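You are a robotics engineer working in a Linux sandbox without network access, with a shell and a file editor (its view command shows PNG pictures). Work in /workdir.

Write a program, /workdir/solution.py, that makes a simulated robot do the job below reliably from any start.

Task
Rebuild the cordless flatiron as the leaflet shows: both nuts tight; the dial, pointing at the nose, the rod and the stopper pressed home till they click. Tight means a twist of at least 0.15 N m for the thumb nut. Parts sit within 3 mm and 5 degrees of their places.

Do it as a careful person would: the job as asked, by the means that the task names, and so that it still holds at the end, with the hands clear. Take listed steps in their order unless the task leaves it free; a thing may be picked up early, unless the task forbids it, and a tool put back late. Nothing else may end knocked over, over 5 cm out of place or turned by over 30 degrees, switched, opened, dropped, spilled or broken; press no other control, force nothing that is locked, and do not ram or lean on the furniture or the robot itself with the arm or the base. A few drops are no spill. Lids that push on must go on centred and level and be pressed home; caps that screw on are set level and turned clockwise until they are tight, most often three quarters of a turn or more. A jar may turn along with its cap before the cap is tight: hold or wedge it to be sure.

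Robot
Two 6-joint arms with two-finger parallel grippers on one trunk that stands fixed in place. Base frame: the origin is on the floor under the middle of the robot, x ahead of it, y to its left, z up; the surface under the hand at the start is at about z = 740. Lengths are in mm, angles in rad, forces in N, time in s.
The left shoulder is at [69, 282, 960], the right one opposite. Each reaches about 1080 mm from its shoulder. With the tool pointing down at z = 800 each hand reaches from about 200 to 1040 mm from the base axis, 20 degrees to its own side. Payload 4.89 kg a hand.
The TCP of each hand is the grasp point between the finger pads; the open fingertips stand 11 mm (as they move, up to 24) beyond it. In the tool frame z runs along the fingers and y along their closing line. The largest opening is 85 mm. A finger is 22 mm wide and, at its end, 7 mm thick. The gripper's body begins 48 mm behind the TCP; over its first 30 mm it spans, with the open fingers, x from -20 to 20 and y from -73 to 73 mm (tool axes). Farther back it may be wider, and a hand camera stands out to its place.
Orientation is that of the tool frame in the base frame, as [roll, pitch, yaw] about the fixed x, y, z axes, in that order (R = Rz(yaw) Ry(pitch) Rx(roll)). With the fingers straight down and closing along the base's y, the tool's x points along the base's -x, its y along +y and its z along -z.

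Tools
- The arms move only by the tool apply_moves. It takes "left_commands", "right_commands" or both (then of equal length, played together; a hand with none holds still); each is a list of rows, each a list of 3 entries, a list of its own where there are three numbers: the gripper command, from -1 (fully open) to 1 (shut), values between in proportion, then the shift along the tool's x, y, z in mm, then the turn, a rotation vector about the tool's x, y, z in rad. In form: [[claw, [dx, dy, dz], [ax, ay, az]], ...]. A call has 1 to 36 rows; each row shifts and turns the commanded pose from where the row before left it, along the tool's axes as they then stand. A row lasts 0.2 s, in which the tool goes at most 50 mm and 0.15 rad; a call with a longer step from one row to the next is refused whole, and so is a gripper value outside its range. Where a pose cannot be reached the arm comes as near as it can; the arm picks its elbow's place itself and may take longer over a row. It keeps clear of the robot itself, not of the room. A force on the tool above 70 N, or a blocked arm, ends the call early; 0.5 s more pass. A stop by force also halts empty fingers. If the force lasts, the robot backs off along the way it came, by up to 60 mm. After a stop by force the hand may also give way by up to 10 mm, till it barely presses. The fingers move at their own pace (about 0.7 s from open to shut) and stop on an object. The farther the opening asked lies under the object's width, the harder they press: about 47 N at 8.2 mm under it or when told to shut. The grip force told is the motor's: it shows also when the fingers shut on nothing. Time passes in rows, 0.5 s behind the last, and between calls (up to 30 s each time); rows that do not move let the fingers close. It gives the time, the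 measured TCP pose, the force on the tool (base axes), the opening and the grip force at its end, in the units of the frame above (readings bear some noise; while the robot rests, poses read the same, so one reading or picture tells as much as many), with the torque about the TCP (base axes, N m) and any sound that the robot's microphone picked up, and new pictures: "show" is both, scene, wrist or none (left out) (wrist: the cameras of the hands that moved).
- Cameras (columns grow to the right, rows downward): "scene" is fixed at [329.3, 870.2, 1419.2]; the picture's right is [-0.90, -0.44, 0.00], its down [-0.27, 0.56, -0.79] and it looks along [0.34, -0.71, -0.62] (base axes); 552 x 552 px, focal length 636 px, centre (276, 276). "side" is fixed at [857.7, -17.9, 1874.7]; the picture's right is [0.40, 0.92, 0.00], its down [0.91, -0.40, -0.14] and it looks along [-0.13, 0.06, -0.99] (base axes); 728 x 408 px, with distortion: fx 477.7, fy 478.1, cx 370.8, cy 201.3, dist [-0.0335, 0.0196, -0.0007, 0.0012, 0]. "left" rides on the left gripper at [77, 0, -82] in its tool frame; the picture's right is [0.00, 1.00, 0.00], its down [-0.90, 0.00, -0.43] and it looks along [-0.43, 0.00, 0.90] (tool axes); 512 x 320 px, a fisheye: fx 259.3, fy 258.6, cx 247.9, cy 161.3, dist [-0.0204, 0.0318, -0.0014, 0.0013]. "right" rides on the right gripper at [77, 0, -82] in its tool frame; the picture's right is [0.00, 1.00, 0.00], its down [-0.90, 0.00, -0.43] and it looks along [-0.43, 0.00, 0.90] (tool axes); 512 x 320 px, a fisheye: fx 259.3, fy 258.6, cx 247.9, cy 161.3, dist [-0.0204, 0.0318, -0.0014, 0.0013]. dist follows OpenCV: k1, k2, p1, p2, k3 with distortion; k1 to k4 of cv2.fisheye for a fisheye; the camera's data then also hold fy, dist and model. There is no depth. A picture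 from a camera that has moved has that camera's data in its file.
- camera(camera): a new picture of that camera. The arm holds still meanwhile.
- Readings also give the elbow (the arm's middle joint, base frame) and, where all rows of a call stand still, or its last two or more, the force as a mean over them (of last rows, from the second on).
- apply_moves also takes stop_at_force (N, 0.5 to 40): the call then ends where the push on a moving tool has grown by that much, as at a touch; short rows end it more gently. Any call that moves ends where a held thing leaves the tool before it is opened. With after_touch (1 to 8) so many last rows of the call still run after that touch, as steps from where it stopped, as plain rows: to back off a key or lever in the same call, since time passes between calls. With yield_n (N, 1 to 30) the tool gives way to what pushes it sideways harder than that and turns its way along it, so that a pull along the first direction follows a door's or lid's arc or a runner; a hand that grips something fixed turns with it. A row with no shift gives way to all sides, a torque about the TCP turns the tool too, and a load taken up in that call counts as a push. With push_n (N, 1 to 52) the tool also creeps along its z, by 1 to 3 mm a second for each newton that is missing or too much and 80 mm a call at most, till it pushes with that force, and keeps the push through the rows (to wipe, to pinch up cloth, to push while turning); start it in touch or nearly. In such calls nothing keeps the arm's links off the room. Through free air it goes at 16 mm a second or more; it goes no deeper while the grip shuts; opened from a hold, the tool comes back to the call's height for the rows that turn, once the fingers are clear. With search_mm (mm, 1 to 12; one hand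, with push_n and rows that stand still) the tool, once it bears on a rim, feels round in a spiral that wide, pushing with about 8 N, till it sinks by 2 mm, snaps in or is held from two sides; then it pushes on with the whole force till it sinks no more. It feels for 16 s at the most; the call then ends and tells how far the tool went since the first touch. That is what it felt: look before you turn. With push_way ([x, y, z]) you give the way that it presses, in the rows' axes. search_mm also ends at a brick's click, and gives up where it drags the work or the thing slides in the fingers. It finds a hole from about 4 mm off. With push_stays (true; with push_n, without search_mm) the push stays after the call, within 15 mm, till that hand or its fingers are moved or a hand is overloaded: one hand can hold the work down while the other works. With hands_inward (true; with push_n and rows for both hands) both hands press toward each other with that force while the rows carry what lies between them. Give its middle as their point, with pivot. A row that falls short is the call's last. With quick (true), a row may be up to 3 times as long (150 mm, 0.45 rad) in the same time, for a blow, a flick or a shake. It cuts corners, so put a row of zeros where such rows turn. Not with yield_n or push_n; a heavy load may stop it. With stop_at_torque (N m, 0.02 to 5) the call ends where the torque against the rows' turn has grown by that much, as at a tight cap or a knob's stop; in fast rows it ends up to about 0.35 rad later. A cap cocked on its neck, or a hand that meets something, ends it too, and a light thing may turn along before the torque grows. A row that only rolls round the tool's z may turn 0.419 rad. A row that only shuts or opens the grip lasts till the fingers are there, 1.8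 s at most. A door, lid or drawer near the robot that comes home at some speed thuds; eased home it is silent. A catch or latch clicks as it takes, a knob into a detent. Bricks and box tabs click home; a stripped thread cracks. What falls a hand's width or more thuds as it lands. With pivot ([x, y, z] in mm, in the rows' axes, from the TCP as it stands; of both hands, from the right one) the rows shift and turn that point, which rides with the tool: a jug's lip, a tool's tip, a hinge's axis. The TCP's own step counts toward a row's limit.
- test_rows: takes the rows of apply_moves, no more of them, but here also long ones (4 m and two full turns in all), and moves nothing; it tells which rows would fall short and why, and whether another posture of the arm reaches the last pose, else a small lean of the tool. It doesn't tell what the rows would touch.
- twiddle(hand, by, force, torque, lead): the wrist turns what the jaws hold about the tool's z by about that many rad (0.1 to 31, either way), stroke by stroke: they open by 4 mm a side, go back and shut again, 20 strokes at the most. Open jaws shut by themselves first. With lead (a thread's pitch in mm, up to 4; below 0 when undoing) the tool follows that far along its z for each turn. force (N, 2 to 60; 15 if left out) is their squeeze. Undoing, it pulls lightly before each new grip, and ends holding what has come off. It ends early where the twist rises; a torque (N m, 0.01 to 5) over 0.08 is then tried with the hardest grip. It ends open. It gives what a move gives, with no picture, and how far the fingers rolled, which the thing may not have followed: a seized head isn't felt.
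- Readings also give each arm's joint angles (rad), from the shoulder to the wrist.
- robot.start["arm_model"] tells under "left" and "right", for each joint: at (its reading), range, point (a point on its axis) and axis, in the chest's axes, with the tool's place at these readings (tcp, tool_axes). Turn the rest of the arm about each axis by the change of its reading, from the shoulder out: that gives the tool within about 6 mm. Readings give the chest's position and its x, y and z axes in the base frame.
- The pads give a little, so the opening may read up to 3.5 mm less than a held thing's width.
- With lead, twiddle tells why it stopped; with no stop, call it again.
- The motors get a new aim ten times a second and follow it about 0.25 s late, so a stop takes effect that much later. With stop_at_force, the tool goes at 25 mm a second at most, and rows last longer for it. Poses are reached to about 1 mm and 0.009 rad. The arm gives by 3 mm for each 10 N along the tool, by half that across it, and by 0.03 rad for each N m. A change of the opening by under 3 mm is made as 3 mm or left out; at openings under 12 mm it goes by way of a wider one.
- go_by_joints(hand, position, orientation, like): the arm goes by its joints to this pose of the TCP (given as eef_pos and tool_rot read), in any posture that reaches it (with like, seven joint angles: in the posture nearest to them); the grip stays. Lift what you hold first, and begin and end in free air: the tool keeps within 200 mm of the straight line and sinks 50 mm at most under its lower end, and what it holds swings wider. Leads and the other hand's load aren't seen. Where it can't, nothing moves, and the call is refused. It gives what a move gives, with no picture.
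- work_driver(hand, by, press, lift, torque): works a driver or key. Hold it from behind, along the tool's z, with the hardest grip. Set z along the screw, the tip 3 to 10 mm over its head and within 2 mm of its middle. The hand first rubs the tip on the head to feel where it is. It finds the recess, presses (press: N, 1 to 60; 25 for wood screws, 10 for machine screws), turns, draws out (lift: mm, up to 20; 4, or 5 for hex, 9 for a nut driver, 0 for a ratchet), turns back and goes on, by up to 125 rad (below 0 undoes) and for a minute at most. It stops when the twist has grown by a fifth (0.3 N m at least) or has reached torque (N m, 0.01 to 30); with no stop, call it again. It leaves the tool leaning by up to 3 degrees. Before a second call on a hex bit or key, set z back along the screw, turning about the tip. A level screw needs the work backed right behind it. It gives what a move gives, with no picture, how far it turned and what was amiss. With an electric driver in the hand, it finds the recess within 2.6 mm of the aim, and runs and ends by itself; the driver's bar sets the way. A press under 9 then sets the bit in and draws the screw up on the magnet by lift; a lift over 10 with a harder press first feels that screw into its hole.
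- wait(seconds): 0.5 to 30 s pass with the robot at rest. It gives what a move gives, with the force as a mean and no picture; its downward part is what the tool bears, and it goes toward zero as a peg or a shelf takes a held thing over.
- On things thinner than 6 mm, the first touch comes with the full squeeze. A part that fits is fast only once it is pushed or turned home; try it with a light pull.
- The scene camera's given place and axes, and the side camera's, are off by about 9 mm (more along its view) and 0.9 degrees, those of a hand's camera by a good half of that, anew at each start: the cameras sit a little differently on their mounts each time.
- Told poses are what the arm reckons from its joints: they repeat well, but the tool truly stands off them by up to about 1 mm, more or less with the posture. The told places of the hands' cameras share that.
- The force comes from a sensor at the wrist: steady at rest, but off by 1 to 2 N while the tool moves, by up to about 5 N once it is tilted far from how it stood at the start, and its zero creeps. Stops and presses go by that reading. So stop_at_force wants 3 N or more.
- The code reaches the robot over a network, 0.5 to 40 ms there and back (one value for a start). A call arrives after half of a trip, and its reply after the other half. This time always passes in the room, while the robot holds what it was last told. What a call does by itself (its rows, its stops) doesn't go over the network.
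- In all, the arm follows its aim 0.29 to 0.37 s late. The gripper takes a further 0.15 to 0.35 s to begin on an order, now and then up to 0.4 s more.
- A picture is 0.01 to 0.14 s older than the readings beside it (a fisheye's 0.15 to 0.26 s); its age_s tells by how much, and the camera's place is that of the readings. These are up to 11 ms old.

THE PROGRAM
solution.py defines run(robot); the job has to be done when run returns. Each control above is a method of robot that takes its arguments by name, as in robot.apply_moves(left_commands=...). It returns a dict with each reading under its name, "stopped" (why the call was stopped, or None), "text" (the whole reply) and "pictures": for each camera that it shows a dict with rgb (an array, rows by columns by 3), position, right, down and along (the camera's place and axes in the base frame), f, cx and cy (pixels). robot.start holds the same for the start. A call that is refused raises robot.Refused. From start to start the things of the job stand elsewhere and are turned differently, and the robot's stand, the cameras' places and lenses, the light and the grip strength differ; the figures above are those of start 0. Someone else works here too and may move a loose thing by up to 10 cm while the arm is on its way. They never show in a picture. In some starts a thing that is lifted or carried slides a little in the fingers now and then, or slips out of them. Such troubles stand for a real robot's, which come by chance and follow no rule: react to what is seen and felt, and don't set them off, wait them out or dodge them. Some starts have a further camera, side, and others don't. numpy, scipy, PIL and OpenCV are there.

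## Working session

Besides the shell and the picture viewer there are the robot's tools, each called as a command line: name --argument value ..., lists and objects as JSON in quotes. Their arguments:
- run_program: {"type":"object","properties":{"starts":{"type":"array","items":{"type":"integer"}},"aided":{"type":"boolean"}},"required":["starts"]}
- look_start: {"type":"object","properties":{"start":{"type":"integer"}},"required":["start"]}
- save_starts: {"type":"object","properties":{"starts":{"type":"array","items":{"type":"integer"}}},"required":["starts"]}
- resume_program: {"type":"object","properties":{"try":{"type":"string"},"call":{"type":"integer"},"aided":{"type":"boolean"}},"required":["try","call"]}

Start 0 reads:
time: 0.0
left_eef_pos: [610.2, 319.4, 1088.1]
left_tool_rot: [-3.14, 0.0, 3.14]
left_force: [0.0, 0.0, 0.0]
left_wrist_torque: [0.0, 0.0, 0.0]
left_width: 85.3
left_finger_force: 0.0
left_joint angles: [-0.063, 0.129, 0.0, 1.574, 1.702, 1.569, -0.063]
left_elbow: [115.0, 416.0, 1381.1]
right_eef_pos: [540.0, -150.9, 1095.9]
right_tool_rot: [-3.142, 0.002, -3.142]
right_force: [0.0, 0.0, 0.0]
right_wrist_torque: [0.0, 0.0, 0.0]
right_width: 85.3
right_finger_force: 0.1
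right_joint angles: [0.265, 0.105, 0.0, 1.581, 1.688, 1.571, 0.265]
right_elbow: [101.0, -402.0, 1383.0]
chest position: [-0.1, -0.1, 960.0]
chest axes: [[1.0, -0.0002, 0.0], [0.0002, 1.0, 0.0], [0.0, 0.0, 1.0]]
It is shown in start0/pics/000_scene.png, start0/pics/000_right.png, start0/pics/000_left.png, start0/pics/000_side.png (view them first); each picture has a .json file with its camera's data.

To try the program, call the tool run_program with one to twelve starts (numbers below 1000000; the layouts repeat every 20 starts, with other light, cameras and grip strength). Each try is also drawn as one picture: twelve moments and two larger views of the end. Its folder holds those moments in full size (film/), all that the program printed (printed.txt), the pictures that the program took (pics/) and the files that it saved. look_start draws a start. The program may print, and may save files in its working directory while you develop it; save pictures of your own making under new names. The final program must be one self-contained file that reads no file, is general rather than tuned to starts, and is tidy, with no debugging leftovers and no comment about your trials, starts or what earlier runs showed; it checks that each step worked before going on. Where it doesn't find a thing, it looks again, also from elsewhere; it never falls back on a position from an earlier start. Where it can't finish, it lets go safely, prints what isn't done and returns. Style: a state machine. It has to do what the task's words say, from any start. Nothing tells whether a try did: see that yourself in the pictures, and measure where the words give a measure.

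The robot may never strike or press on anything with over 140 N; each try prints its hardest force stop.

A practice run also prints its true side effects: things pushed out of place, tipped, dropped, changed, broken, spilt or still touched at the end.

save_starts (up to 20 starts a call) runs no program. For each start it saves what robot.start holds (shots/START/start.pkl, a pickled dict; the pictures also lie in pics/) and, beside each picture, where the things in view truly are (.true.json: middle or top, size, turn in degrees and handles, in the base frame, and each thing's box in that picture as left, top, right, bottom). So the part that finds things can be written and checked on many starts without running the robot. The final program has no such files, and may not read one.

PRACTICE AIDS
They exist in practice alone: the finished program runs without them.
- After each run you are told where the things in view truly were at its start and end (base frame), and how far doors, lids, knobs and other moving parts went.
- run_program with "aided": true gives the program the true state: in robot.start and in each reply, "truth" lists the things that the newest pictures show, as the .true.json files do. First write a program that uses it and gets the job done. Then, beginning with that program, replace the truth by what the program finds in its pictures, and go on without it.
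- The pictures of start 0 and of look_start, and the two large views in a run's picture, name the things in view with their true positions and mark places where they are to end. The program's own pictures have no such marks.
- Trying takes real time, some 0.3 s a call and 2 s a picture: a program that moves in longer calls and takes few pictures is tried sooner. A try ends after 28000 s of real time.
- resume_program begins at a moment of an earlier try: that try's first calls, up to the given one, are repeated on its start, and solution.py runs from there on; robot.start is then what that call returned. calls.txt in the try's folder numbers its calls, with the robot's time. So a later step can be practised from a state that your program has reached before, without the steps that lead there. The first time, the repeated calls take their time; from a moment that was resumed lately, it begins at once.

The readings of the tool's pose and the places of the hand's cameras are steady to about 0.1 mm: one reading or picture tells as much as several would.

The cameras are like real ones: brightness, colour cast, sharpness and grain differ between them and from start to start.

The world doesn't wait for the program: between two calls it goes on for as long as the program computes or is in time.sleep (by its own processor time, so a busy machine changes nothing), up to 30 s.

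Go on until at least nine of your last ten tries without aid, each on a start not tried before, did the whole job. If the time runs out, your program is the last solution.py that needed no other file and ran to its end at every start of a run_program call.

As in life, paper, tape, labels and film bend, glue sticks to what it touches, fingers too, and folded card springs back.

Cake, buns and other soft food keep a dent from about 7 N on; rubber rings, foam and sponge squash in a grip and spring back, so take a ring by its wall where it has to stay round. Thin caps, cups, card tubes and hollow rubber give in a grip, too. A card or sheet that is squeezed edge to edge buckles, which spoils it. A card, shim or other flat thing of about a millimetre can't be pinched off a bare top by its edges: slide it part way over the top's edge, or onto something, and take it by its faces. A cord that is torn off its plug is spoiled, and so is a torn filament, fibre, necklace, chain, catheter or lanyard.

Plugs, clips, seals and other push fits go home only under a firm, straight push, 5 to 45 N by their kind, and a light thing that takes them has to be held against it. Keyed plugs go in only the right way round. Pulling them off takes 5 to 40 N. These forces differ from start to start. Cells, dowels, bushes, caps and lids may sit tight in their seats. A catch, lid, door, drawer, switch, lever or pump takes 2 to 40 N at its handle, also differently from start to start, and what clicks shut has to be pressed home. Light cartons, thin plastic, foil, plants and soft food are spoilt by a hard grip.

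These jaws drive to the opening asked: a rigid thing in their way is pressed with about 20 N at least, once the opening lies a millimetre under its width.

```bash
cd /workdir && ls -laR . | head -50 && for f in start0/pics/*.json; do echo $f; cat $f; echo; done; nproc; free -g; python3 -c "import cv2, numpy, scipy; print(cv2.__version__, numpy.__version__, scipy.__version__)"
```

```text
.:
total 16
drwxr-xr-x  4 agent agent 4096 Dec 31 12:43 .
drwxr-xr-x 22 root  root  4096 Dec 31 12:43 ..
drwxr-xr-x  2 agent agent 4096 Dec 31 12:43 pics
drwxr-xr-x  3 agent agent 4096 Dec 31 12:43 start0

./pics:
total 8
drwxr-xr-x 2 agent agent 4096 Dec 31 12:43 .
drwxr-xr-x 4 agent agent 4096 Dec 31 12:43 ..

./start0:
total 12
drwxr-xr-x 3 agent agent 4096 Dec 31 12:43 .
drwxr-xr-x 4 agent agent 4096 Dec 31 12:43 ..
drwxr-xr-x 2 agent agent 4096 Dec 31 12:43 pics

./start0/pics:
total 1356
drwxr-xr-x 2 agent agent   4096 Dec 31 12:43 .
drwxr-xr-x 3 agent agent   4096 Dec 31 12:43 ..
-rw-r--r-- 1 agent agent    272 Jan  1  1970 000_left.json
-rw-r--r-- 1 agent agent 254781 Jan  1  1970 000_left.png
-rw-r--r-- 1 agent agent    271 Jan  1  1970 000_right.json
-rw-r--r-- 1 agent agent 223093 Jan  1  1970 000_right.png
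-rw-r--r-- 1 agent agent    197 Jan  1  1970 000_scene.json
-rw-r--r-- 1 agent agent 415017 Jan  1  1970 000_scene.png
-rw-r--r-- 1 agent agent    274 Jan  1  1970 000_side.json
-rw-r--r-- 1 agent agent 462074 Jan  1  1970 000_side.png
start0/pics/000_left.json
{"position": [534.1, 319.6, 1169.4], "right": [0.0018, 1.0, -0.0018], "down": [0.9028, -0.0008, 0.4301], "along": [0.4301, -0.0025, -0.9028], "f": 259.3, "cx": 247.9, "cy": 161.3, "fy": 258.6, "dist": [-0.0204, 0.0318, -0.0014, 0.0013], "model": "fisheye", "age_s": 0.211}
start0/pics/000_right.json
{"position": [463.2, -150.4, 1177.7], "right": [0.0012, 1.0, 0.0009], "down": [0.9025, -0.0015, 0.4307], "along": [0.4307, 0.0003, -0.9025], "f": 259.3, "cx": 247.9, "cy": 161.3, "fy": 258.6, "dist": [-0.0204, 0.0318, -0.0014, 0.0013], "model": "fisheye", "age_s": 0.246}
start0/pics/000_scene.json
{"position": [329.3, 870.2, 1419.2], "right": [-0.8992, -0.4376, 0.0], "down": [-0.2702, 0.5552, -0.7866], "along": [0.3442, -0.7072, -0.6175], "f": 635.5, "cx": 276.0, "cy": 276.0, "age_s": 0.085}
start0/pics/000_side.json
{"position": [857.7, -17.9, 1874.7], "right": [0.4032, 0.9151, 0.0], "down": [0.9065, -0.3993, -0.1372], "along": [-0.1255, 0.0553, -0.9905], "f": 477.7, "cx": 370.8, "cy": 201.3, "fy": 478.1, "dist": [-0.0335, 0.0196, -0.0007, 0.0012, 0], "model": "radial", "age_s": 0.103}
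2
               total        used        free      shared  buff/cache   available
Mem:               3           0           3           0           0           3
Swap:              0           0           0
4.12.0 2.3.5 1.16.1
```

View /workdir/start0/pics/000_scene.png

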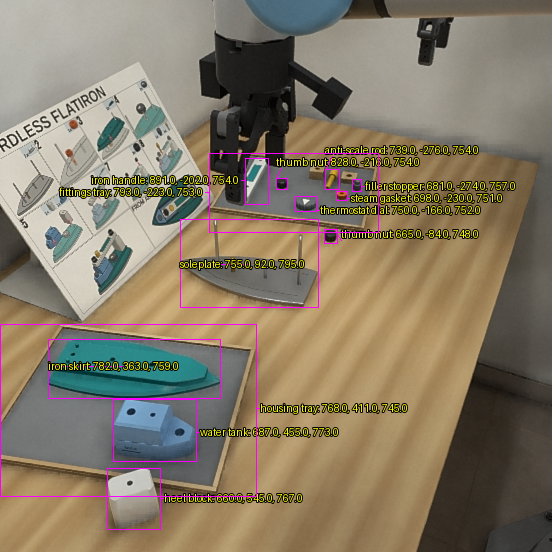

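View /workdir/start0/pics/000_right.png

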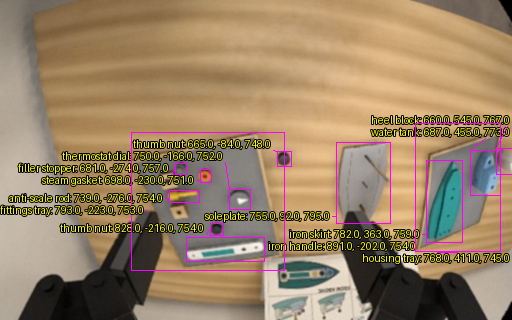

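View /workdir/start0/pics/000_left.png

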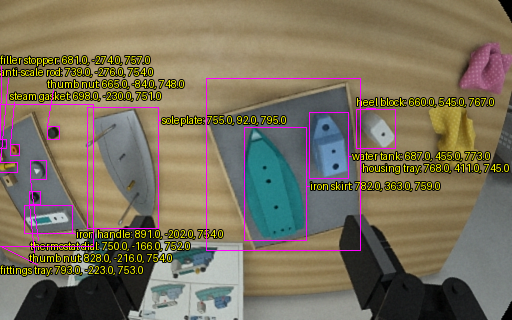

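View /workdir/start0/pics/000_side.png

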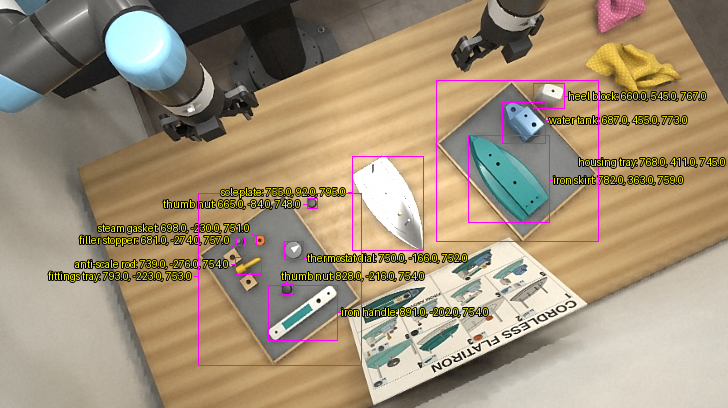

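save_starts --starts '[0,1,2,3,4,5,6,7,8,9,10,11,12,13,14,15,16,17,18,19]'

```text
shots/0: start.pkl, pics/000_scene.true.json, pics/000_right.true.json, pics/000_left.true.json, pics/000_side.true.json
shots/1: start.pkl, pics/000_scene.true.json, pics/000_right.true.json, pics/000_left.true.json, pics/000_side.true.json
shots/2: start.pkl, pics/000_scene.true.json, pics/000_right.true.json, pics/000_left.true.json, pics/000_side.true.json
shots/3: start.pkl, pics/000_scene.true.json, pics/000_right.true.json, pics/000_left.true.json, pics/000_side.true.json
shots/4: start.pkl, pics/000_scene.true.json, pics/000_right.true.json, pics/000_left.true.json, pics/000_side.true.json
shots/5: start.pkl, pics/000_scene.true.json, pics/000_right.true.json, pics/000_left.true.json, pics/000_side.true.json
shots/6: start.pkl, pics/000_scene.true.json, pics/000_right.true.json, pics/000_left.true.json, pics/000_side.true.json
shots/7: start.pkl, pics/000_scene.true.json, pics/000_right.true.json, pics/000_left.true.json, pics/000_side.true.json
shots/8: start.pkl, pics/000_scene.true.json, pics/000_right.true.json, pics/000_left.true.json, pics/000_side.true.json
shots/9: start.pkl, pics/000_scene.true.json, pics/000_right.true.json, pics/000_left.true.json, pics/000_side.true.json
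shots/10: start.pkl, pics/000_scene.true.json, pics/000_right.true.json, pics/000_left.true.json, pics/000_side.true.json
shots/11: start.pkl, pics/000_scene.true.json, pics/000_right.true.json, pics/000_left.true.json, pics/000_side.true.json
shots/12: start.pkl, pics/000_scene.true.json, pics/000_right.true.json, pics/000_left.true.json, pics/000_side.true.json
shots/13: start.pkl, pics/000_scene.true.json, pics/000_right.true.json, pics/000_left.true.json, pics/000_side.true.json
shots/14: start.pkl, pics/000_scene.true.json, pics/000_right.true.json, pics/000_left.true.json, pics/000_side.true.json
shots/15: start.pkl, pics/000_scene.true.json, pics/000_right.true.json, pics/000_left.true.json, pics/000_side.true.json
shots/16: start.pkl, pics/000_scene.true.json, pics/000_right.true.json, pics/000_left.true.json, pics/000_side.true.json
shots/17: start.pkl, pics/000_scene.true.json, pics/000_right.true.json, pics/000_left.true.json, pics/000_side.true.json
shots/18: start.pkl, pics/000_scene.true.json, pics/000_right.true.json, pics/000_left.true.json, pics/000_side.true.json
shots/19: start.pkl, pics/000_scene.true.json, pics/000_right.true.json, pics/000_left.true.json, pics/000_side.true.json
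```

```bash
cd /workdir && ls -R shots | head -40; ls pics | head
```

```text
shots:
0
1
10
11
12
13
14
15
16
17
18
19
2
3
4
5
6
7
8
9

shots/0:
pics
start.pkl

shots/0/pics:
000_left.json
000_left.png
000_left.true.json
000_right.json
000_right.png
000_right.true.json
000_scene.json
000_scene.png
000_scene.true.json
000_side.json
000_side.png
000_side.true.json
```

```bash
cd /workdir && cat shots/0/pics/000_side.true.json; echo; python3 -c "
import pickle
d=pickle.load(open('shots/0/start.pkl','rb'))
for k,v in d.items():
    if k=='pictures':
        for c,p in v.items(): print(c,{kk:(vv if kk!='rgb' else vv.shape) for kk,vv in p.items()})
    else: print(k,':',v)
"
```

```text
{"time_s": 0.0, "things": [{"name": "soleplate", "centre": [755.0, 92.0, 795.0], "size": [240.0, 108.0, 110.0], "yaw": -172.0, "tilt": 0, "foot_top_z": [740.0, 850.0], "box": [352, 156, 423, 250]}, {"name": "steam gasket", "centre": [698.0, -230.0, 751.0], "size": [22.0, 21.0, 10.0], "yaw": 9.0, "tilt": 0, "foot_top_z": [746.0, 755.0], "box": [256, 235, 265, 245]}, {"name": "iron skirt", "centre": [782.0, 363.0, 759.0], "size": [238.0, 106.0, 27.0], "yaw": 16.0, "tilt": 0, "foot_top_z": [746.0, 773.0], "box": [468, 135, 549, 222]}, {"name": "water tank", "centre": [687.0, 455.0, 773.0], "size": [93.0, 52.0, 55.0], "yaw": 16.0, "tilt": 0, "foot_top_z": [746.0, 801.0], "box": [502, 102, 545, 143]}, {"name": "heel block", "centre": [660.0, 545.0, 767.0], "size": [34.0, 52.0, 55.0], "yaw": -43.0, "tilt": 0, "foot_top_z": [740.0, 795.0], "box": [533, 83, 564, 108]}, {"name": "iron handle", "centre": [891.0, -202.0, 754.0], "size": [179.0, 30.0, 16.0], "yaw": -78.0, "tilt": 0, "foot_top_z": [746.0, 762.0], "box": [268, 285, 337, 340]}, {"name": "thermostat dial", "centre": [750.0, -166.0, 752.0],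 "size": [42.0, 42.0, 13.0], "yaw": -78.0, "tilt": 0, "foot_top_z": [746.0, 759.0], "box": [284, 241, 303, 259]}, {"name": "thumb nut", "centre": [665.0, -84.0, 748.0], "size": [24.0, 24.0, 16.0], "yaw": 87.0, "tilt": 0, "foot_top_z": [740.0, 756.0], "box": [307, 198, 317, 208]}, {"name": "thumb nut", "centre": [828.0, -216.0, 754.0], "size": [24.0, 24.0, 16.0], "yaw": -78.0, "tilt": 0, "foot_top_z": [746.0, 762.0], "box": [281, 284, 293, 294]}, {"name": "anti-scale rod", "centre": [739.0, -276.0, 754.0], "size": [18.0, 18.0, 60.0], "yaw": 40.0, "tilt": 84, "foot_top_z": [741.0, 767.0], "box": [235, 257, 261, 274]}, {"name": "filler stopper", "centre": [681.0, -274.0, 757.0], "size": [18.0, 18.0, 23.0], "yaw": 168.0, "tilt": 180, "foot_top_z": [746.0, 769.0], "box": [236, 237, 244, 245]}, {"name": "housing tray", "centre": [768.0, 411.0, 745.0], "size": [250.0, 310.0, 11.0], "yaw": -74.0, "tilt": 0, "foot_top_z": [740.0, 751.0], "box": [436, 80, 598, 241]}, {"name": "fittings tray", "centre": [793.0, -223.0, 753.0], "size": [250.0, 310.0, 26.0], "yaw": -78.0, "tilt": 0, "foot_top_z": [740.0, 766.0], "box": [198, 193, 361, 365]}]}
stopped : None
text : time: 0.0
left_eef_pos: [610.2, 319.4, 1088.1]
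left_tool_rot: [-3.14, 0.0, 3.14]
left_force: [0.0, 0.0, 0.0]
left_wrist_torque: [0.0, 0.0, 0.0]
left_width: 85.3
left_finger_force: 0.0
left_joint angles: [-0.063, 0.129, 0.0, 1.574, 1.702, 1.569, -0.063]
left_elbow: [115.0, 416.0, 1381.1]
right_eef_pos: [540.0, -150.9, 1095.9]
right_tool_rot: [-3.142, 0.002, -3.142]
right_force: [0.0, 0.0, 0.0]
right_wrist_torque: [0.0, 0.0, 0.0]
right_width: 85.3
right_finger_force: 0.1
right_joint angles: [0.265, 0.105, 0.0, 1.581, 1.688, 1.571, 0.265]
right_elbow: [101.0, -402.0, 1383.0]
chest position: [-0.1, -0.1, 960.0]
chest axes: [[1.0, -0.0002, 0.0], [0.0002, 1.0, 0.0], [0.0, 0.0, 1.0]]
time : 0.0
left_eef_pos : [610.2, 319.4, 1088.1]
left_tool_rot : [-3.14, 0.0, 3.14]
left_force : [0.0, 0.0, 0.0]
left_wrist_torque : [0.0, 0.0, 0.0]
left_width : 85.3
left_finger_force : 0.0
left_joint angles : [-0.063, 0.129, 0.0, 1.574, 1.702, 1.569, -0.063]
left_elbow : [115.0, 416.0, 1381.1]
right_eef_pos : [540.0, -150.9, 1095.9]
right_tool_rot : [-3.142, 0.002, -3.142]
right_force : [0.0, 0.0, 0.0]
right_wrist_torque : [0.0, 0.0, 0.0]
right_width : 85.3
right_finger_force : 0.1
right_joint angles : [0.265, 0.105, 0.0, 1.581, 1.688, 1.571, 0.265]
right_elbow : [101.0, -402.0, 1383.0]
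chest position : [-0.1, -0.1, 960.0]
chest axes : [[1.0, -0.0002, 0.0], [0.0002, 1.0, 0.0], [0.0, 0.0, 1.0]]
scene {'position': array([ 329.3,  870.2, 1419.2]), 'right': array([-0.8992, -0.4376,  0.    ]), 'down': array([-0.2702,  0.5552, -0.7866]), 'along': array([ 0.3442, -0.7072, -0.6175]), 'f': 635.5, 'cx': 276.0, 'cy': 276.0, 'age_s': 0.085, 'rgb': (552, 552, 3)}
right {'position': array([ 463.2, -150.4, 1177.7]), 'right': array([1.2e-03, 1.0e+00, 9.0e-04]), 'down': array([ 0.9025, -0.0015,  0.4307]), 'along': array([ 4.307e-01,  3.000e-04, -9.025e-01]), 'f': 259.3, 'cx': 247.9, 'cy': 161.3, 'fy': 258.6, 'dist': array([-0.0204,  0.0318, -0.0014,  0.0013]), 'model': 'fisheye', 'age_s': 0.246, 'rgb': (320, 512, 3)}
left {'position': array([ 534.1,  319.6, 1169.4]), 'right': array([ 0.0018,  1.    , -0.0018]), 'down': array([ 9.028e-01, -8.000e-04,  4.301e-01]), 'along': array([ 0.4301, -0.0025, -0.9028]), 'f': 259.3, 'cx': 247.9, 'cy': 161.3, 'fy': 258.6, 'dist': array([-0.0204,  0.0318, -0.0014,  0.0013]), 'model': 'fisheye', 'age_s': 0.211, 'rgb': (320, 512, 3)}
side {'position': array([ 857.7,  -17.9, 1874.7]), 'right': array([0.4032, 0.9151, 0.    ]), 'down': array([ 0.9065, -0.3993, -0.1372]), 'along': array([-0.1255,  0.0553, -0.9905]), 'f': 477.7, 'cx': 370.8, 'cy': 201.3, 'fy': 478.1, 'dist': array([-0.0335,  0.0196, -0.0007,  0.0012,  0.    ]), 'model': 'radial', 'age_s': 0.103, 'rgb': (408, 728, 3)}
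arm_model : {'left': {'at': [-0.06231, 0.12863, 0.0, 1.57376, 1.70222, 1.56923, -0.06318], 'range': [[-2.96706, 2.96706], [-1.65806, 1.95477], [0.0, 0.0], [0.03491, 2.86234], [-1.15192, 4.76475], [-2.96706, 2.96706], [-3.05433, 3.05433]], 'point': [[60.0, 420.0, 0.0], [68.6, 282.3, 0.0], [68.6, 282.3, 0.0], [114.8, 416.4, 421.5], [502.7, 440.6, 370.1], [510.6, 313.8, 370.1], [610.4, 319.9, 270.1]], 'axis': [[0.0, 0.0, -1.0], [-0.0623, 0.9981, 0.0], [0.0, 0.0, 0.0], [-0.0623, 0.9981, 0.0], [0.0623, -0.9981, 0.0], [0.9981, 0.0623, -0.0001], [0.0, 0.0016, 1.0]], 'slides': [False, False, False, False, False, False, False], 'tcp': [610.4, 319.7, 128.0], 'tool_axes': [[-1.0, 0.001, 0.0], [0.001, 1.0, -0.0016], [0.0, -0.0016, -1.0]]}, 'right': {'at': [0.26529, 0.10385, 0.0, 1.58197, 1.68704, 1.57045, 0.26581], 'range': [[-2.96706, 2.96706], [-1.65806, 1.95477], [0.0, 0.0], [0.03491, 2.86234], [-1.15192, 4.76475], [-2.96706, 2.96706], [-3.05433, 3.05433]], 'point': [[60.0, -420.0, 0.0], [23.8, -286.8, 0.0], [23.8, -286.8, 0.0], [100.7, -401.7, 422.7], [476.5, -299.6, 377.7], [443.2, -177.0, 377.7], [539.8, -150.8, 277.8]], 'axis': [[0.0, 0.0, 1.0], [-0.2622, 0.965, 0.0], [0.0, 0.0, 0.0], [-0.2622, 0.965, 0.0], [0.2622, -0.965, 0.0], [-0.965, -0.2622, -0.001], [0.0009, 0.0006, -1.0]], 'slides': [False, False, False, False, False, False, False], 'tcp': [539.9, -150.7, 135.7], 'tool_axes': [[-1.0, 0.0005, -0.0009], [0.0005, 1.0, 0.0006], [0.0009, 0.0006, -1.0]]}}
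```

```bash
cd /workdir && cat > summ.py <<'E'
import json,glob,pickle,numpy as np
for s in range(20):
    th={}
    for f in sorted(glob.glob(f'shots/{s}/pics/*.true.json')):
        for t in json.load(open(f))['things']:
            th[(t['name'],tuple(t['centre']))]=t
    d=pickle.load(open(f'shots/{s}/start.pkl','rb'))
    print('---',s,list(d['pictures']),d['left_eef_pos'],d['right_eef_pos'],d['chest position'],d['pictures']['scene']['position'], d['pictures']['left']['f'], d['pictures']['left']['rgb'].shape)
    for k,t in sorted(th.items()):
        print('   ',t['name'].ljust(16),t['centre'],t['size'],t['yaw'],t['tilt'],t['foot_top_z'])
E
python3 summ.py | sed 's/\.0//g' | head -150
```

```text
--- 0 ['scene', 'right', 'left', 'side'] [610.2, 319.4, 1088.1] [540, -150.9, 1095.9] [-0.1, -0.1, 960] [ 329.3  870.2 1419.2] 259.3 (320, 512, 3)
    anti-scale rod   [739, -276, 754] [18, 18, 60] 40 84 [741, 767]
    filler stopper   [681, -274, 757] [18, 18, 23] 168 180 [746, 769]
    fittings tray    [793, -223, 753] [250, 310, 26] -78 0 [740, 766]
    heel block       [660, 545, 767] [34, 52, 55] -43 0 [740, 795]
    housing tray     [768, 411, 745] [250, 310, 11] -74 0 [740, 751]
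    iron handle      [891, -202, 754] [179, 30, 16] -78 0 [746, 762]
    iron skirt       [782, 363, 759] [238, 106, 27] 16 0 [746, 773]
    soleplate        [755, 92, 795] [240, 108, 110] -172 0 [740, 850]
    steam gasket     [698, -230, 751] [22, 21, 10] 9 0 [746, 755]
    thermostat dial  [750, -166, 752] [42, 42, 13] -78 0 [746, 759]
    thumb nut        [665, -84, 748] [24, 24, 16] 87 0 [740, 756]
    thumb nut        [828, -216, 754] [24, 24, 16] -78 0 [746, 762]
    water tank       [687, 455, 773] [93, 52, 55] 16 0 [746, 801]
--- 1 ['scene', 'right', 'left', 'side'] [534.2, 169.3, 1088.7] [660, -352.5, 1108] [-0, -0.1, 960.1] [ 104.9 1046.3 1579.4] 259.3 (320, 512, 3)
    anti-scale rod   [750, -376, 754] [18, 18, 60] -51 84 [741, 767]
    filler stopper   [621, -422, 755] [18, 18, 23] -79 92 [742, 768]
    fittings tray    [737, -332, 753] [250, 310, 26] -78 0 [740, 766]
    heel block       [732, 482, 767] [34, 52, 55] -1 0 [740, 795]
    housing tray     [706, 307, 745] [250, 310, 11] -68 0 [740, 751]
    iron handle      [835, -313, 754] [179, 30, 16] -78 0 [746, 762]
    iron skirt       [725, 261, 759] [238, 106, 27] 22 0 [746, 773]
    soleplate        [727, 29, 795] [240, 108, 110] 12 0 [740, 850]
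    steam gasket     [560, -293, 750] [22, 21, 10] 134 34 [738, 762]
    thermostat dial  [679, -273, 752] [42, 42, 13] 159 0 [746, 759]
    thumb nut        [679, -380, 754] [24, 24, 16] -62 0 [746, 762]
    thumb nut        [771, -410, 754] [24, 24, 16] -167 0 [746, 762]
    water tank       [621, 343, 773] [93, 52, 55] 22 0 [746, 801]
--- 2 ['scene', 'right', 'left', 'side'] [542.4, 141.5, 1089.6] [488.3, -344, 1111.7] [0.1, -0, 960] [ 865.2  920.  1807.3] 259.3 (320, 512, 3)
    anti-scale rod   [556, -487, 756] [18, 18, 60] 70 92 [746, 766]
    filler stopper   [503, -408, 755] [18, 18, 23] -77 92 [744, 766]
    fittings tray    [632, -360, 753] [250, 310, 26] -78 0 [740, 766]
    heel block       [575, 446, 767] [34, 52, 55] 76 0 [740, 795]
    housing tray     [626, 267, 745] [250, 310, 11] -77 0 [740, 751]
    iron handle      [730, -339, 754] [179, 30, 16] -78 0 [746, 762]
    iron skirt       [639, 218, 759] [238, 106, 27] 13 0 [746, 773]
    soleplate        [589, -43, 795] [240, 108, 110] -173 0 [740, 850]
    steam gasket     [529, -492, 751] [22, 21, 10] 54 0 [746, 755]
    thermostat dial  [566, -284, 752] [42, 42, 13] -165 0 [746, 759]
    thumb nut        [579, -329, 754] [24, 24, 16] 15 0 [746, 762]
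    thumb nut        [671, -429, 754] [24, 24, 16] -72 0 [746, 762]
    water tank       [548, 315, 773] [93, 52, 55] 13 0 [746, 801]
--- 3 ['scene', 'right', 'left', 'side'] [524.7, 196.6, 1102.8] [517.7, -215, 1046] [0, -0.1, 960] [ 362.2 -461.1 1674.7] 259.3 (320, 512, 3)
    anti-scale rod   [786, -439, 756] [18, 18, 60] 58 92 [746, 766]
    filler stopper   [731, -405, 757] [18, 18, 23] 118 180 [746, 769]
    fittings tray    [835, -305, 753] [250, 310, 26] -74 0 [740, 766]
    heel block       [740, 475, 767] [34, 52, 55] 39 0 [740, 795]
    iron handle      [932, -278, 754] [179, 30, 16] -74 0 [746, 762]
    iron skirt       [844, 261, 759] [238, 106, 27] 12 0 [746, 773]
    soleplate        [786, -41, 795] [240, 108, 110] -12 0 [740, 850]
    steam gasket     [720, -266, 751] [22, 21, 10] -74 0 [746, 755]
    thermostat dial  [803, -320, 752] [42, 42, 13] -53 0 [746, 759]
    thumb nut        [698, -183, 748] [24, 24, 16] 84 0 [740, 756]
    thumb nut        [996, -239, 748] [24, 24, 16] 10 0 [740, 756]
    water tank       [755, 360, 773] [93, 52, 55] 12 0 [746, 801]
--- 4 ['scene', 'right', 'left', 'side'] [655.8, 277.1, 1057.5] [592.1, -203.4, 1131.3] [0.1, -0, 960.2] [ 338.7  765.7 1387.9] 259.3 (320, 512, 3)
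    anti-scale rod   [828, -285, 754] [18, 18, 60] -121 84 [741, 767]
    filler stopper   [664, -337, 757] [18, 18, 23] -119 180 [746, 769]
    fittings tray    [786, -257, 753] [250, 310, 26] -78 0 [740, 766]
    heel block       [729, 451, 773] [34, 52, 55] -28 0 [746, 801]
    housing tray     [725, 361, 745] [250, 310, 11] -83 0 [740, 751]
    iron handle      [884, -237, 754] [179, 30, 16] -78 0 [746, 762]
    iron skirt       [732, 311, 759] [238, 106, 27] 7 0 [746, 773]
    soleplate        [713, 103, 795] [240, 108, 110] 12 0 [740, 850]
    steam gasket     [635, -391, 745] [22, 21, 10] 92 0 [740, 749]
    thermostat dial  [764, -254, 752] [42, 42, 13] -92 0 [746, 759]
    thumb nut        [728, -127, 748] [24, 24, 16] -150 0 [740, 756]
    thumb nut        [796, -158, 754] [24, 24, 16] 164 0 [746, 762]
    water tank       [652, 418, 773] [93, 52, 55] 7 0 [746, 801]
--- 5 ['scene', 'right', 'left', 'side'] [586.7, 187.2, 1063.4] [582.6, -324.1, 1059] [-0.1, -0.1, 960] [ 815.  -610.1 1699.8] 259.3 (320, 512, 3)
    anti-scale rod   [808, -469, 754] [18, 18, 60] 143 84 [741, 767]
    filler stopper   [665, -417, 755] [18, 18, 23] 84 92 [744, 766]
    fittings tray    [775, -365, 753] [250, 310, 26] -82 0 [740, 766]
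    heel block       [790, 326, 773] [34, 52, 55] 50 0 [746, 801]
    housing tray     [769, 246, 745] [250, 310, 11] -90 0 [740, 751]
    iron handle      [874, -351, 754] [179, 30, 16] -82 0 [746, 762]
    iron skirt       [765, 220, 759] [238, 106, 27] -179 0 [746, 773]
    soleplate        [727, -50, 795] [240, 108, 110] 113 0 [740, 850]
    steam gasket     [646, -369, 751] [22, 21, 10] -3 0 [746, 755]
    thermostat dial  [724, -388, 752] [42, 42, 13] 20 0 [746, 759]
    thumb nut        [714, -274, 754] [24, 24, 16] 37 0 [746, 762]
    thumb nut        [802, -394, 754] [24, 24, 16] 71 0 [746, 762]
    water tank       [672, 432, 767] [93, 52, 55] -15 0 [740, 795]
--- 6 ['scene', 'right', 'left', 'side'] [498.3, 256.1, 1104.5] [522.9, -202.1, 1087] [-0.1, -0.1, 959.9] [ 919.3 1036.7 1796. ] 259.3 (320, 512, 3)
    anti-scale rod   [706, -389, 756] [18, 18, 60] -79 106 [739, 773]
    filler stopper   [642, -384, 755] [18, 18, 23] 1 92 [742, 768]
    fittings tray    [740, -252, 753] [250, 310, 26] -76 0 [740, 766]
    heel block       [688, 531, 767] [34, 52, 55] 160 0 [740, 795]
    housing tray     [713, 361, 745] [250, 310, 11] -82 0 [740, 751]
    iron handle      [837, -228, 754] [179, 30, 16] -76 0 [746, 762]
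    iron skirt       [721, 312, 759] [238, 106, 27] 8 0 [746, 773]
    soleplate        [651, 66, 795] [240, 108, 110] -16 0 [740, 850]
    steam gasket     [652, -281, 751] [22, 21, 10] -12 0 [746, 755]
    thermostat dial  [710, -260, 752] [42, 42, 13] 73 0 [746, 759]
    thumb nut        [759, -180, 754] [24, 24, 16] -76 0 [746, 762]
    thumb nut        [774, -243, 754] [24, 24, 16] -76 0 [746, 762]
    water tank       [639, 416, 773] [93, 52, 55] 8 0 [746, 801]
--- 7 ['scene', 'right', 'left', 'side'] [596.1, 301.3, 1055.6] [546.4, -123.7, 1131] [0, -0.1, 960] [ 877.2  668.8 1601. ] 259.3 (320, 512, 3)
    anti-scale rod   [684, -250, 754] [18, 18, 60] -98 84 [742, 766]
    filler stopper   [571, -330, 755] [18, 18, 23] 51 92 [742, 768]
    fittings tray    [673, -202, 753] [250, 310, 26] -77 0 [740, 766]
    heel block       [670, 507, 773] [34, 52, 55] 135 0 [746, 801]
    housing tray     [663, 414, 745] [250, 310, 11] -82 0 [740, 751]
    iron handle      [770, -179, 754] [179, 30, 16] -77 0 [746, 762]
    iron skirt       [670, 364, 759] [238, 106, 27] 8 0 [746, 773]
    leaflet          [926, 100, 873] [420, 193, 265] -90 0 [740, 1005]
    soleplate        [652, 158, 795] [240, 108, 110] -8 0 [740, 850]
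    steam gasket     [548, -237, 751] [22, 21, 10] 51 0 [746, 755]
    thermostat dial  [601, -143, 752] [42, 42, 13] -156 0 [746, 759]
    thumb nut        [661, -111, 754] [24, 24, 16] -145 0 [746, 762]
    thumb nut        [724, -289, 754] [24, 24, 16] -103 0 [746, 762]
    water tank       [589, 470, 773] [93, 52, 55] 8 0 [746, 801]
--- 8 ['scene', 'right', 'left', 'side'] [536.5, 163.5, 1048.7] [528.3, -187.5, 1065.9] [0.1, -0.1, 960] [ 569.9  883.5 1447.9] 259.3 (320, 512, 3)
    anti-scale rod   [866, -318, 754] [18, 18, 60] -154 84 [741, 767]
    filler stopper   [753, -304, 755] [18, 18, 23] -2 92 [743, 767]
    heel block       [740, 515, 767] [34, 52, 55] -169 0 [740, 795]
    housing tray     [833, 310, 745] [250, 310, 11] -78 0 [740, 751]
    iron handle      [930, -276, 754] [179, 30, 16] -73 0 [746, 762]
    iron skirt       [844, 261, 759] [238, 106, 27] 12 0 [746, 773]
    soleplate        [824, -28, 795] [240, 108, 110] 13 0 [740, 850]
    steam gasket     [736, -354, 751] [22, 21, 10] -4 0 [746, 755]
    thermostat dial  [755, -174, 746] [42, 42, 13] 8 0 [740, 753]
    thumb nut        [792, -379, 754] [24, 24, 16] -57 0 [746, 762]
    thumb nut        [802, -326, 754] [24, 24, 16] 120 0 [746, 762]
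    water tank       [755, 360, 773] [93, 52, 55] 12 0 [746, 801]
--- 9 ['scene', 'right', 'left', 'side'] [558, 232.4, 1112.2] [508.4, -235.5, 1033.2] [0.2, 0.1, 960.2] [ 274.2  765.9 1443. ] 259.3 (320, 512, 3)
    anti-scale rod   [710, -435, 756] [18, 18, 60] 94 92 [746, 766]
    filler stopper   [580, -387, 755] [18, 18, 23] -156 92 [745, 764]
    fittings tray    [678, -332, 753] [250, 310, 26] -78 0 [740, 766]
    heel block       [567, 455, 767] [34, 52, 55] 12 0 [740, 795]
    housing tray     [683, 310, 745] [250, 310, 11] -78 0 [740, 751]
    iron handle      [776, -311, 754] [179, 30, 16] -78 0 [746, 762]
    iron skirt       [694, 261, 759] [238, 106, 27] 12 0 [746, 773]
    soleplate        [653, 18, 795] [240, 108, 110] 145 0 [740, 850]
    steam gasket     [561, -358, 751] [22, 21, 10] 170 0 [746, 755]
    thermostat dial  [623, -267, 752] [42, 42, 13] 5 0 [746, 759]
    thumb nut        [631, -338, 754] [24, 24, 16] -174 0 [746, 762]
    thumb nut        [678, -316, 754] [24, 24, 16] -109 0 [746, 762]
    water tank       [729, 406, 773] [93, 52, 55] -168 0 [746, 801]
--- 10 ['scene', 'right', 'left', 'side'] [667.1, 261.5, 1040.7] [564.6, -290, 1043.4] [0.1, 0.1, 959.9] [ 357.8  848.4 1519.8] 259.3 (320, 512, 3)
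    anti-scale rod   [643, -434, 754] [18, 18, 60] 134 84 [741, 767]
    filler stopper   [544, -433, 755] [18, 18, 23] -61 92 [744, 766]
    fittings tray    [665, -322, 753] [250, 310, 26] -84 0 [740, 766]
    heel block       [753, 366, 773] [34, 52, 55] -65 0 [746, 801]
    housing tray     [694, 309, 745] [250, 310, 11] -105 0 [740, 751]
    iron handle      [764, -313, 754] [179, 30, 16] -84 0 [746, 762]
    iron skirt       [683, 260, 759] [238, 106, 27] -15 0 [746, 773]
    leaflet          [926, 0, 873] [420, 193, 265] -90 0 [740, 1005]
    soleplate        [625, -21, 795] [240, 108, 110] -4 0 [740, 850]
    steam gasket     [581, -357, 751] [22, 21, 10] -70 0 [746, 755]Exception ignored on flushing sys.stdout:
BrokenPipeError: [Errno 32] Broken pipe
```

```bash
cd /workdir && python3 summ.py | sed 's/\.0//g' | tail -n +151 | sed -E 's/\[(240|238|93|34|179|42|24|22|18|250|420), [0-9]+, [0-9]+\] //' ; python3 -c "
from PIL import Image
import os
for k in range(2):
    W=Image.new('RGB',(552*4,552*3))
    for i in range(10):
        s=k*10+i
        W.paste(Image.open(f'shots/{s}/pics/000_scene.png').resize((552,552)),((i%4)*552,(i//4)*552))
    W.save(f'm_scene{k}.png')
print([Image.open(f'shots/{s}/pics/000_scene.png').size for s in range(20)])
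"
```

```text
    thermostat dial  [593, -290, 752] 68 0 [746, 759]
    thumb nut        [535, -236, 754] 10 0 [746, 762]
    thumb nut        [686, -266, 754] -168 0 [746, 762]
    water tank       [728, 533, 767] -132 0 [740, 795]
--- 11 ['scene', 'right', 'left', 'side'] [526.5, 193, 1111.1] [637.9, -212.3, 1037.1] [0.1, -0, 959.9] [ 708.6  582.8 1670.8] 259.3 (320, 512, 3)
    anti-scale rod   [674, -292, 754] -51 84 [742, 766]
    filler stopper   [545, -428, 749] 33 92 [736, 762]
    fittings tray    [682, -260, 753] -78 0 [740, 766]
    heel block       [689, 440, 773] -75 0 [746, 801]
    housing tray     [633, 358, 745] -75 0 [740, 751]
    iron handle      [780, -239, 754] -78 0 [746, 762]
    iron skirt       [646, 310, 759] 15 0 [746, 773]
    leaflet          [926, 50, 873] -90 0 [740, 1005]
    soleplate        [646, 52, 795] -23 0 [740, 850]
    steam gasket     [576, -297, 751] -104 0 [746, 755]
    thermostat dial  [629, -239, 752] -152 0 [746, 759]
    thumb nut        [642, -126, 748] 98 0 [740, 756]
    thumb nut        [708, -363, 754] -123 0 [746, 762]
    water tank       [553, 405, 773] 15 0 [746, 801]
--- 12 ['scene', 'right', 'left', 'side'] [544.5, 133.8, 1073] [654.2, -369.3, 1067.1] [0, -0.1, 960.1] [ 229.6  747.  1471.1] 259.3 (320, 512, 3)
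    anti-scale rod   [620, -324, 754] 56 84 [742, 766]
    filler stopper   [517, -423, 749] -103 92 [738, 760]
    fittings tray    [678, -305, 753] -82 0 [740, 766]
    heel block       [564, 484, 767] -159 0 [740, 795]
    housing tray     [624, 313, 745] -86 0 [740, 751]
    iron handle      [776, -279, 754] 96 0 [746, 762]
    iron skirt       [628, 263, 759] 4 0 [746, 773]
    soleplate        [655, 25, 795] -23 0 [740, 850]
    steam gasket     [569, -312, 751] 30 0 [746, 755]
    thermostat dial  [610, -251, 752] 167 0 [746, 759]
    thumb nut        [578, -180, 748] 110 0 [740, 756]
    thumb nut        [728, -382, 754] 112 0 [746, 762]
    water tank       [554, 373, 773] 4 0 [746, 801]
--- 13 ['scene', 'right', 'left', 'side'] [530.7, 280.9, 1051.4] [520, -209.5, 1072.4] [0, 0.1, 959.9] [ 859.2  925.4 1869.7] 259.3 (320, 512, 3)
    anti-scale rod   [821, -316, 754] -89 84 [741, 767]
    filler stopper   [695, -383, 755] -116 92 [744, 766]
    fittings tray    [776, -255, 753] -75 0 [740, 766]
    heel block       [782, 459, 773] -166 0 [746, 801]
    housing tray     [785, 368, 745] -78 0 [740, 751]
    iron handle      [873, -230, 754] -75 0 [746, 762]
    iron skirt       [797, 319, 759] 12 0 [746, 773]
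    soleplate        [831, 56, 795] 82 0 [740, 850]
    steam gasket     [659, -268, 751] -123 0 [746, 755]
    thermostat dial  [730, -199, 752] -75 0 [746, 759]
    thumb nut        [714, -268, 754] 113 0 [746, 762]
    thumb nut        [807, -388, 748] 12 0 [740, 756]
    water tank       [708, 418, 773] 12 0 [746, 801]
--- 14 ['scene', 'right', 'left', 'side'] [526.8, 190.9, 1105.8] [533.4, -258.5, 1095.6] [0.1, -0, 960.1] [ 489.6 -563.2 1704.8] 259.3 (320, 512, 3)
    anti-scale rod   [800, -462, 756] 146 91 [746, 765]
    filler stopper   [690, -463, 755] 20 92 [742, 768]
    fittings tray    [788, -352, 753] -75 0 [740, 766]
    heel block       [810, 474, 767] 128 0 [740, 795]
    housing tray     [741, 256, 745] -80 0 [740, 751]
    iron handle      [885, -327, 754] -75 0 [746, 762]
    iron skirt       [750, 207, 759] 10 0 [746, 773]
    soleplate        [739, -56, 795] -24 0 [740, 850]
    steam gasket     [666, -399, 751] 80 0 [746, 755]
    thermostat dial  [742, -297, 752] -75 0 [746, 759]
    thumb nut        [737, -385, 754] 14 0 [746, 762]
    thumb nut        [824, -363, 754] -103 0 [746, 762]
    water tank       [746, 347, 773] 5 0 [746, 801]
--- 15 ['scene', 'right', 'left', 'side'] [531.5, 176.4, 1113.5] [646.8, -275.7, 1048] [-0.1, 0.1, 960] [ 203.4  662.7 1419.4] 259.3 (320, 512, 3)
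    anti-scale rod   [770, -317, 754] 7 84 [741, 767]
    filler stopper   [678, -439, 755] -106 92 [744, 766]
    fittings tray    [781, -310, 753] -78 0 [740, 766]
    heel block       [697, 452, 767] 132 0 [740, 795]
    iron handle      [879, -289, 754] -78 0 [746, 762]
    iron skirt       [794, 261, 759] 12 0 [746, 773]
    soleplate        [758, 6, 795] 106 0 [740, 850]
    steam gasket     [670, -344, 751] 31 0 [746, 755]
    thermostat dial  [712, -255, 752] 15 0 [746, 759]
    thumb nut        [774, -215, 754] -67 0 [746, 762]
    thumb nut        [815, -303, 754] -78 0 [746, 762]
    water tank       [705, 360, 773] 12 0 [746, 801]
--- 16 ['scene', 'right', 'left', 'side'] [584.5, 309.2, 1056.1] [628.7, -240, 1056.3] [-0.1, 0, 960] [ 532.4  818.3 1439.1] 259.3 (320, 512, 3)
    anti-scale rod   [773, -256, 754] -46 84 [742, 766]
    filler stopper   [761, -291, 755] 36 92 [744, 766]
    fittings tray    [832, -245, 753] -81 0 [740, 766]
    heel block       [846, 441, 773] 77 0 [746, 801]
    housing tray     [827, 367, 745] -77 0 [740, 751]
    iron handle      [931, -229, 754] -81 0 [746, 762]
    iron skirt       [839, 319, 759] 13 0 [746, 773]
    soleplate        [756, 101, 795] -2 0 [740, 850]
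    steam gasket     [710, -286, 751] -58 0 [746, 755]
    thermostat dial  [792, -185, 752] -81 0 [746, 759]
    thumb nut        [828, -265, 754] -70 0 [746, 762]
    thumb nut        [830, -146, 754] -120 0 [746, 762]
    water tank       [748, 416, 773] 13 0 [746, 801]
--- 17 ['scene', 'right', 'left', 'side'] [599, 321.8, 1081.6] [621.1, -302.3, 1033.4] [0.1, 0, 959.9] [ 748.1 1004.5 1846.2] 259.3 (320, 512, 3)
    anti-scale rod   [705, -347, 754] -38 84 [741, 767]
    filler stopper   [588, -322, 755] 88 92 [742, 768]
    fittings tray    [675, -288, 753] -83 0 [740, 766]
    heel block       [572, 493, 767] -132 0 [740, 795]
    housing tray     [703, 360, 745] -78 0 [740, 751]
    iron handle      [774, -276, 754] -83 0 [746, 762]
    iron skirt       [714, 311, 759] 12 0 [746, 773]
    soleplate        [645, 42, 795] 133 0 [740, 850]
    steam gasket     [566, -232, 751] -83 0 [746, 755]
    thermostat dial  [637, -228, 752] -83 0 [746, 759]
    thumb nut        [596, -293, 754] 34 0 [746, 762]
    thumb nut        [628, -317, 754] -136 0 [746, 762]
    water tank       [625, 410, 773] 12 0 [746, 801]
--- 18 ['scene', 'right', 'left', 'side'] [547.7, 116.7, 1028.1] [611.6, -358.4, 1135.2] [0, -0.1, 960] [ 813.3  784.2 1883.7] 259.3 (320, 512, 3)
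    anti-scale rod   [676, -390, 754] 67 84 [741, 767]
    filler stopper   [516, -469, 755] -62 92 [742, 768]
    fittings tray    [632, -360, 753] -78 0 [740, 766]
    heel block       [554, 395, 767] -69 0 [740, 795]
    housing tray     [633, 260, 745] -78 0 [740, 751]
    iron handle      [730, -339, 754] -78 0 [746, 762]
    iron skirt       [644, 211, 759] 12 0 [746, 773]
    leaflet          [876, -50, 873] -90 0 [740, 1005]
    soleplate        [599, -39, 795] 70 0 [740, 850]
    steam gasket     [497, -382, 751] -57 0 [746, 755]
    thermostat dial  [582, -352, 752] -3 0 [746, 759]
    thumb nut        [587, -268, 754] -97 0 [746, 762]
    thumb nut        [637, -463, 754] -180 0 [746, 762]
    water tank       [555, 310, 773] 12 0 [746, 801]
--- 19 ['scene', 'right', 'left', 'side'] [622.1, 324.8, 1033.8] [679.1, -264.8, 1038.4] [-0, 0, 960.1] [ 938.   757.6 1406.2] 259.3 (320, 512, 3)
    anti-scale rod   [675, -353, 754] 72 84 [741, 767]
    filler stopper   [630, -273, 755] 133 92 [744, 766]
    fittings tray    [704, -258, 753] -78 0 [740, 766]
    heel block       [782, 442, 773] -82 0 [746, 801]
    housing tray     [717, 367, 745] -82 0 [740, 751]
    iron handle      [802, -237, 754] -78 0 [746, 762]
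    iron skirt       [725, 318, 759] 8 0 [746, 773]
    soleplate        [735, 40, 795] -95 0 [740, 850]
    steam gasket     [591, -390, 751] 136 0 [746, 755]
    thermostat dial  [648, -202, 752] -91 0 [746, 759]
    thumb nut        [656, -128, 748] -14 0 [740, 756]
    thumb nut        [700, -165, 754] 77 0 [746, 762]
    water tank       [643, 422, 773] 8 0 [746, 801]
[(552, 552), (552, 552), (552, 552), (552, 552), (552, 552), (552, 552), (552, 552), (552, 552), (552, 552), (552, 552), (552, 552), (552, 552), (552, 552), (552, 552), (552, 552), (552, 552), (552, 552), (552, 552), (552, 552), (552, 552)]
```

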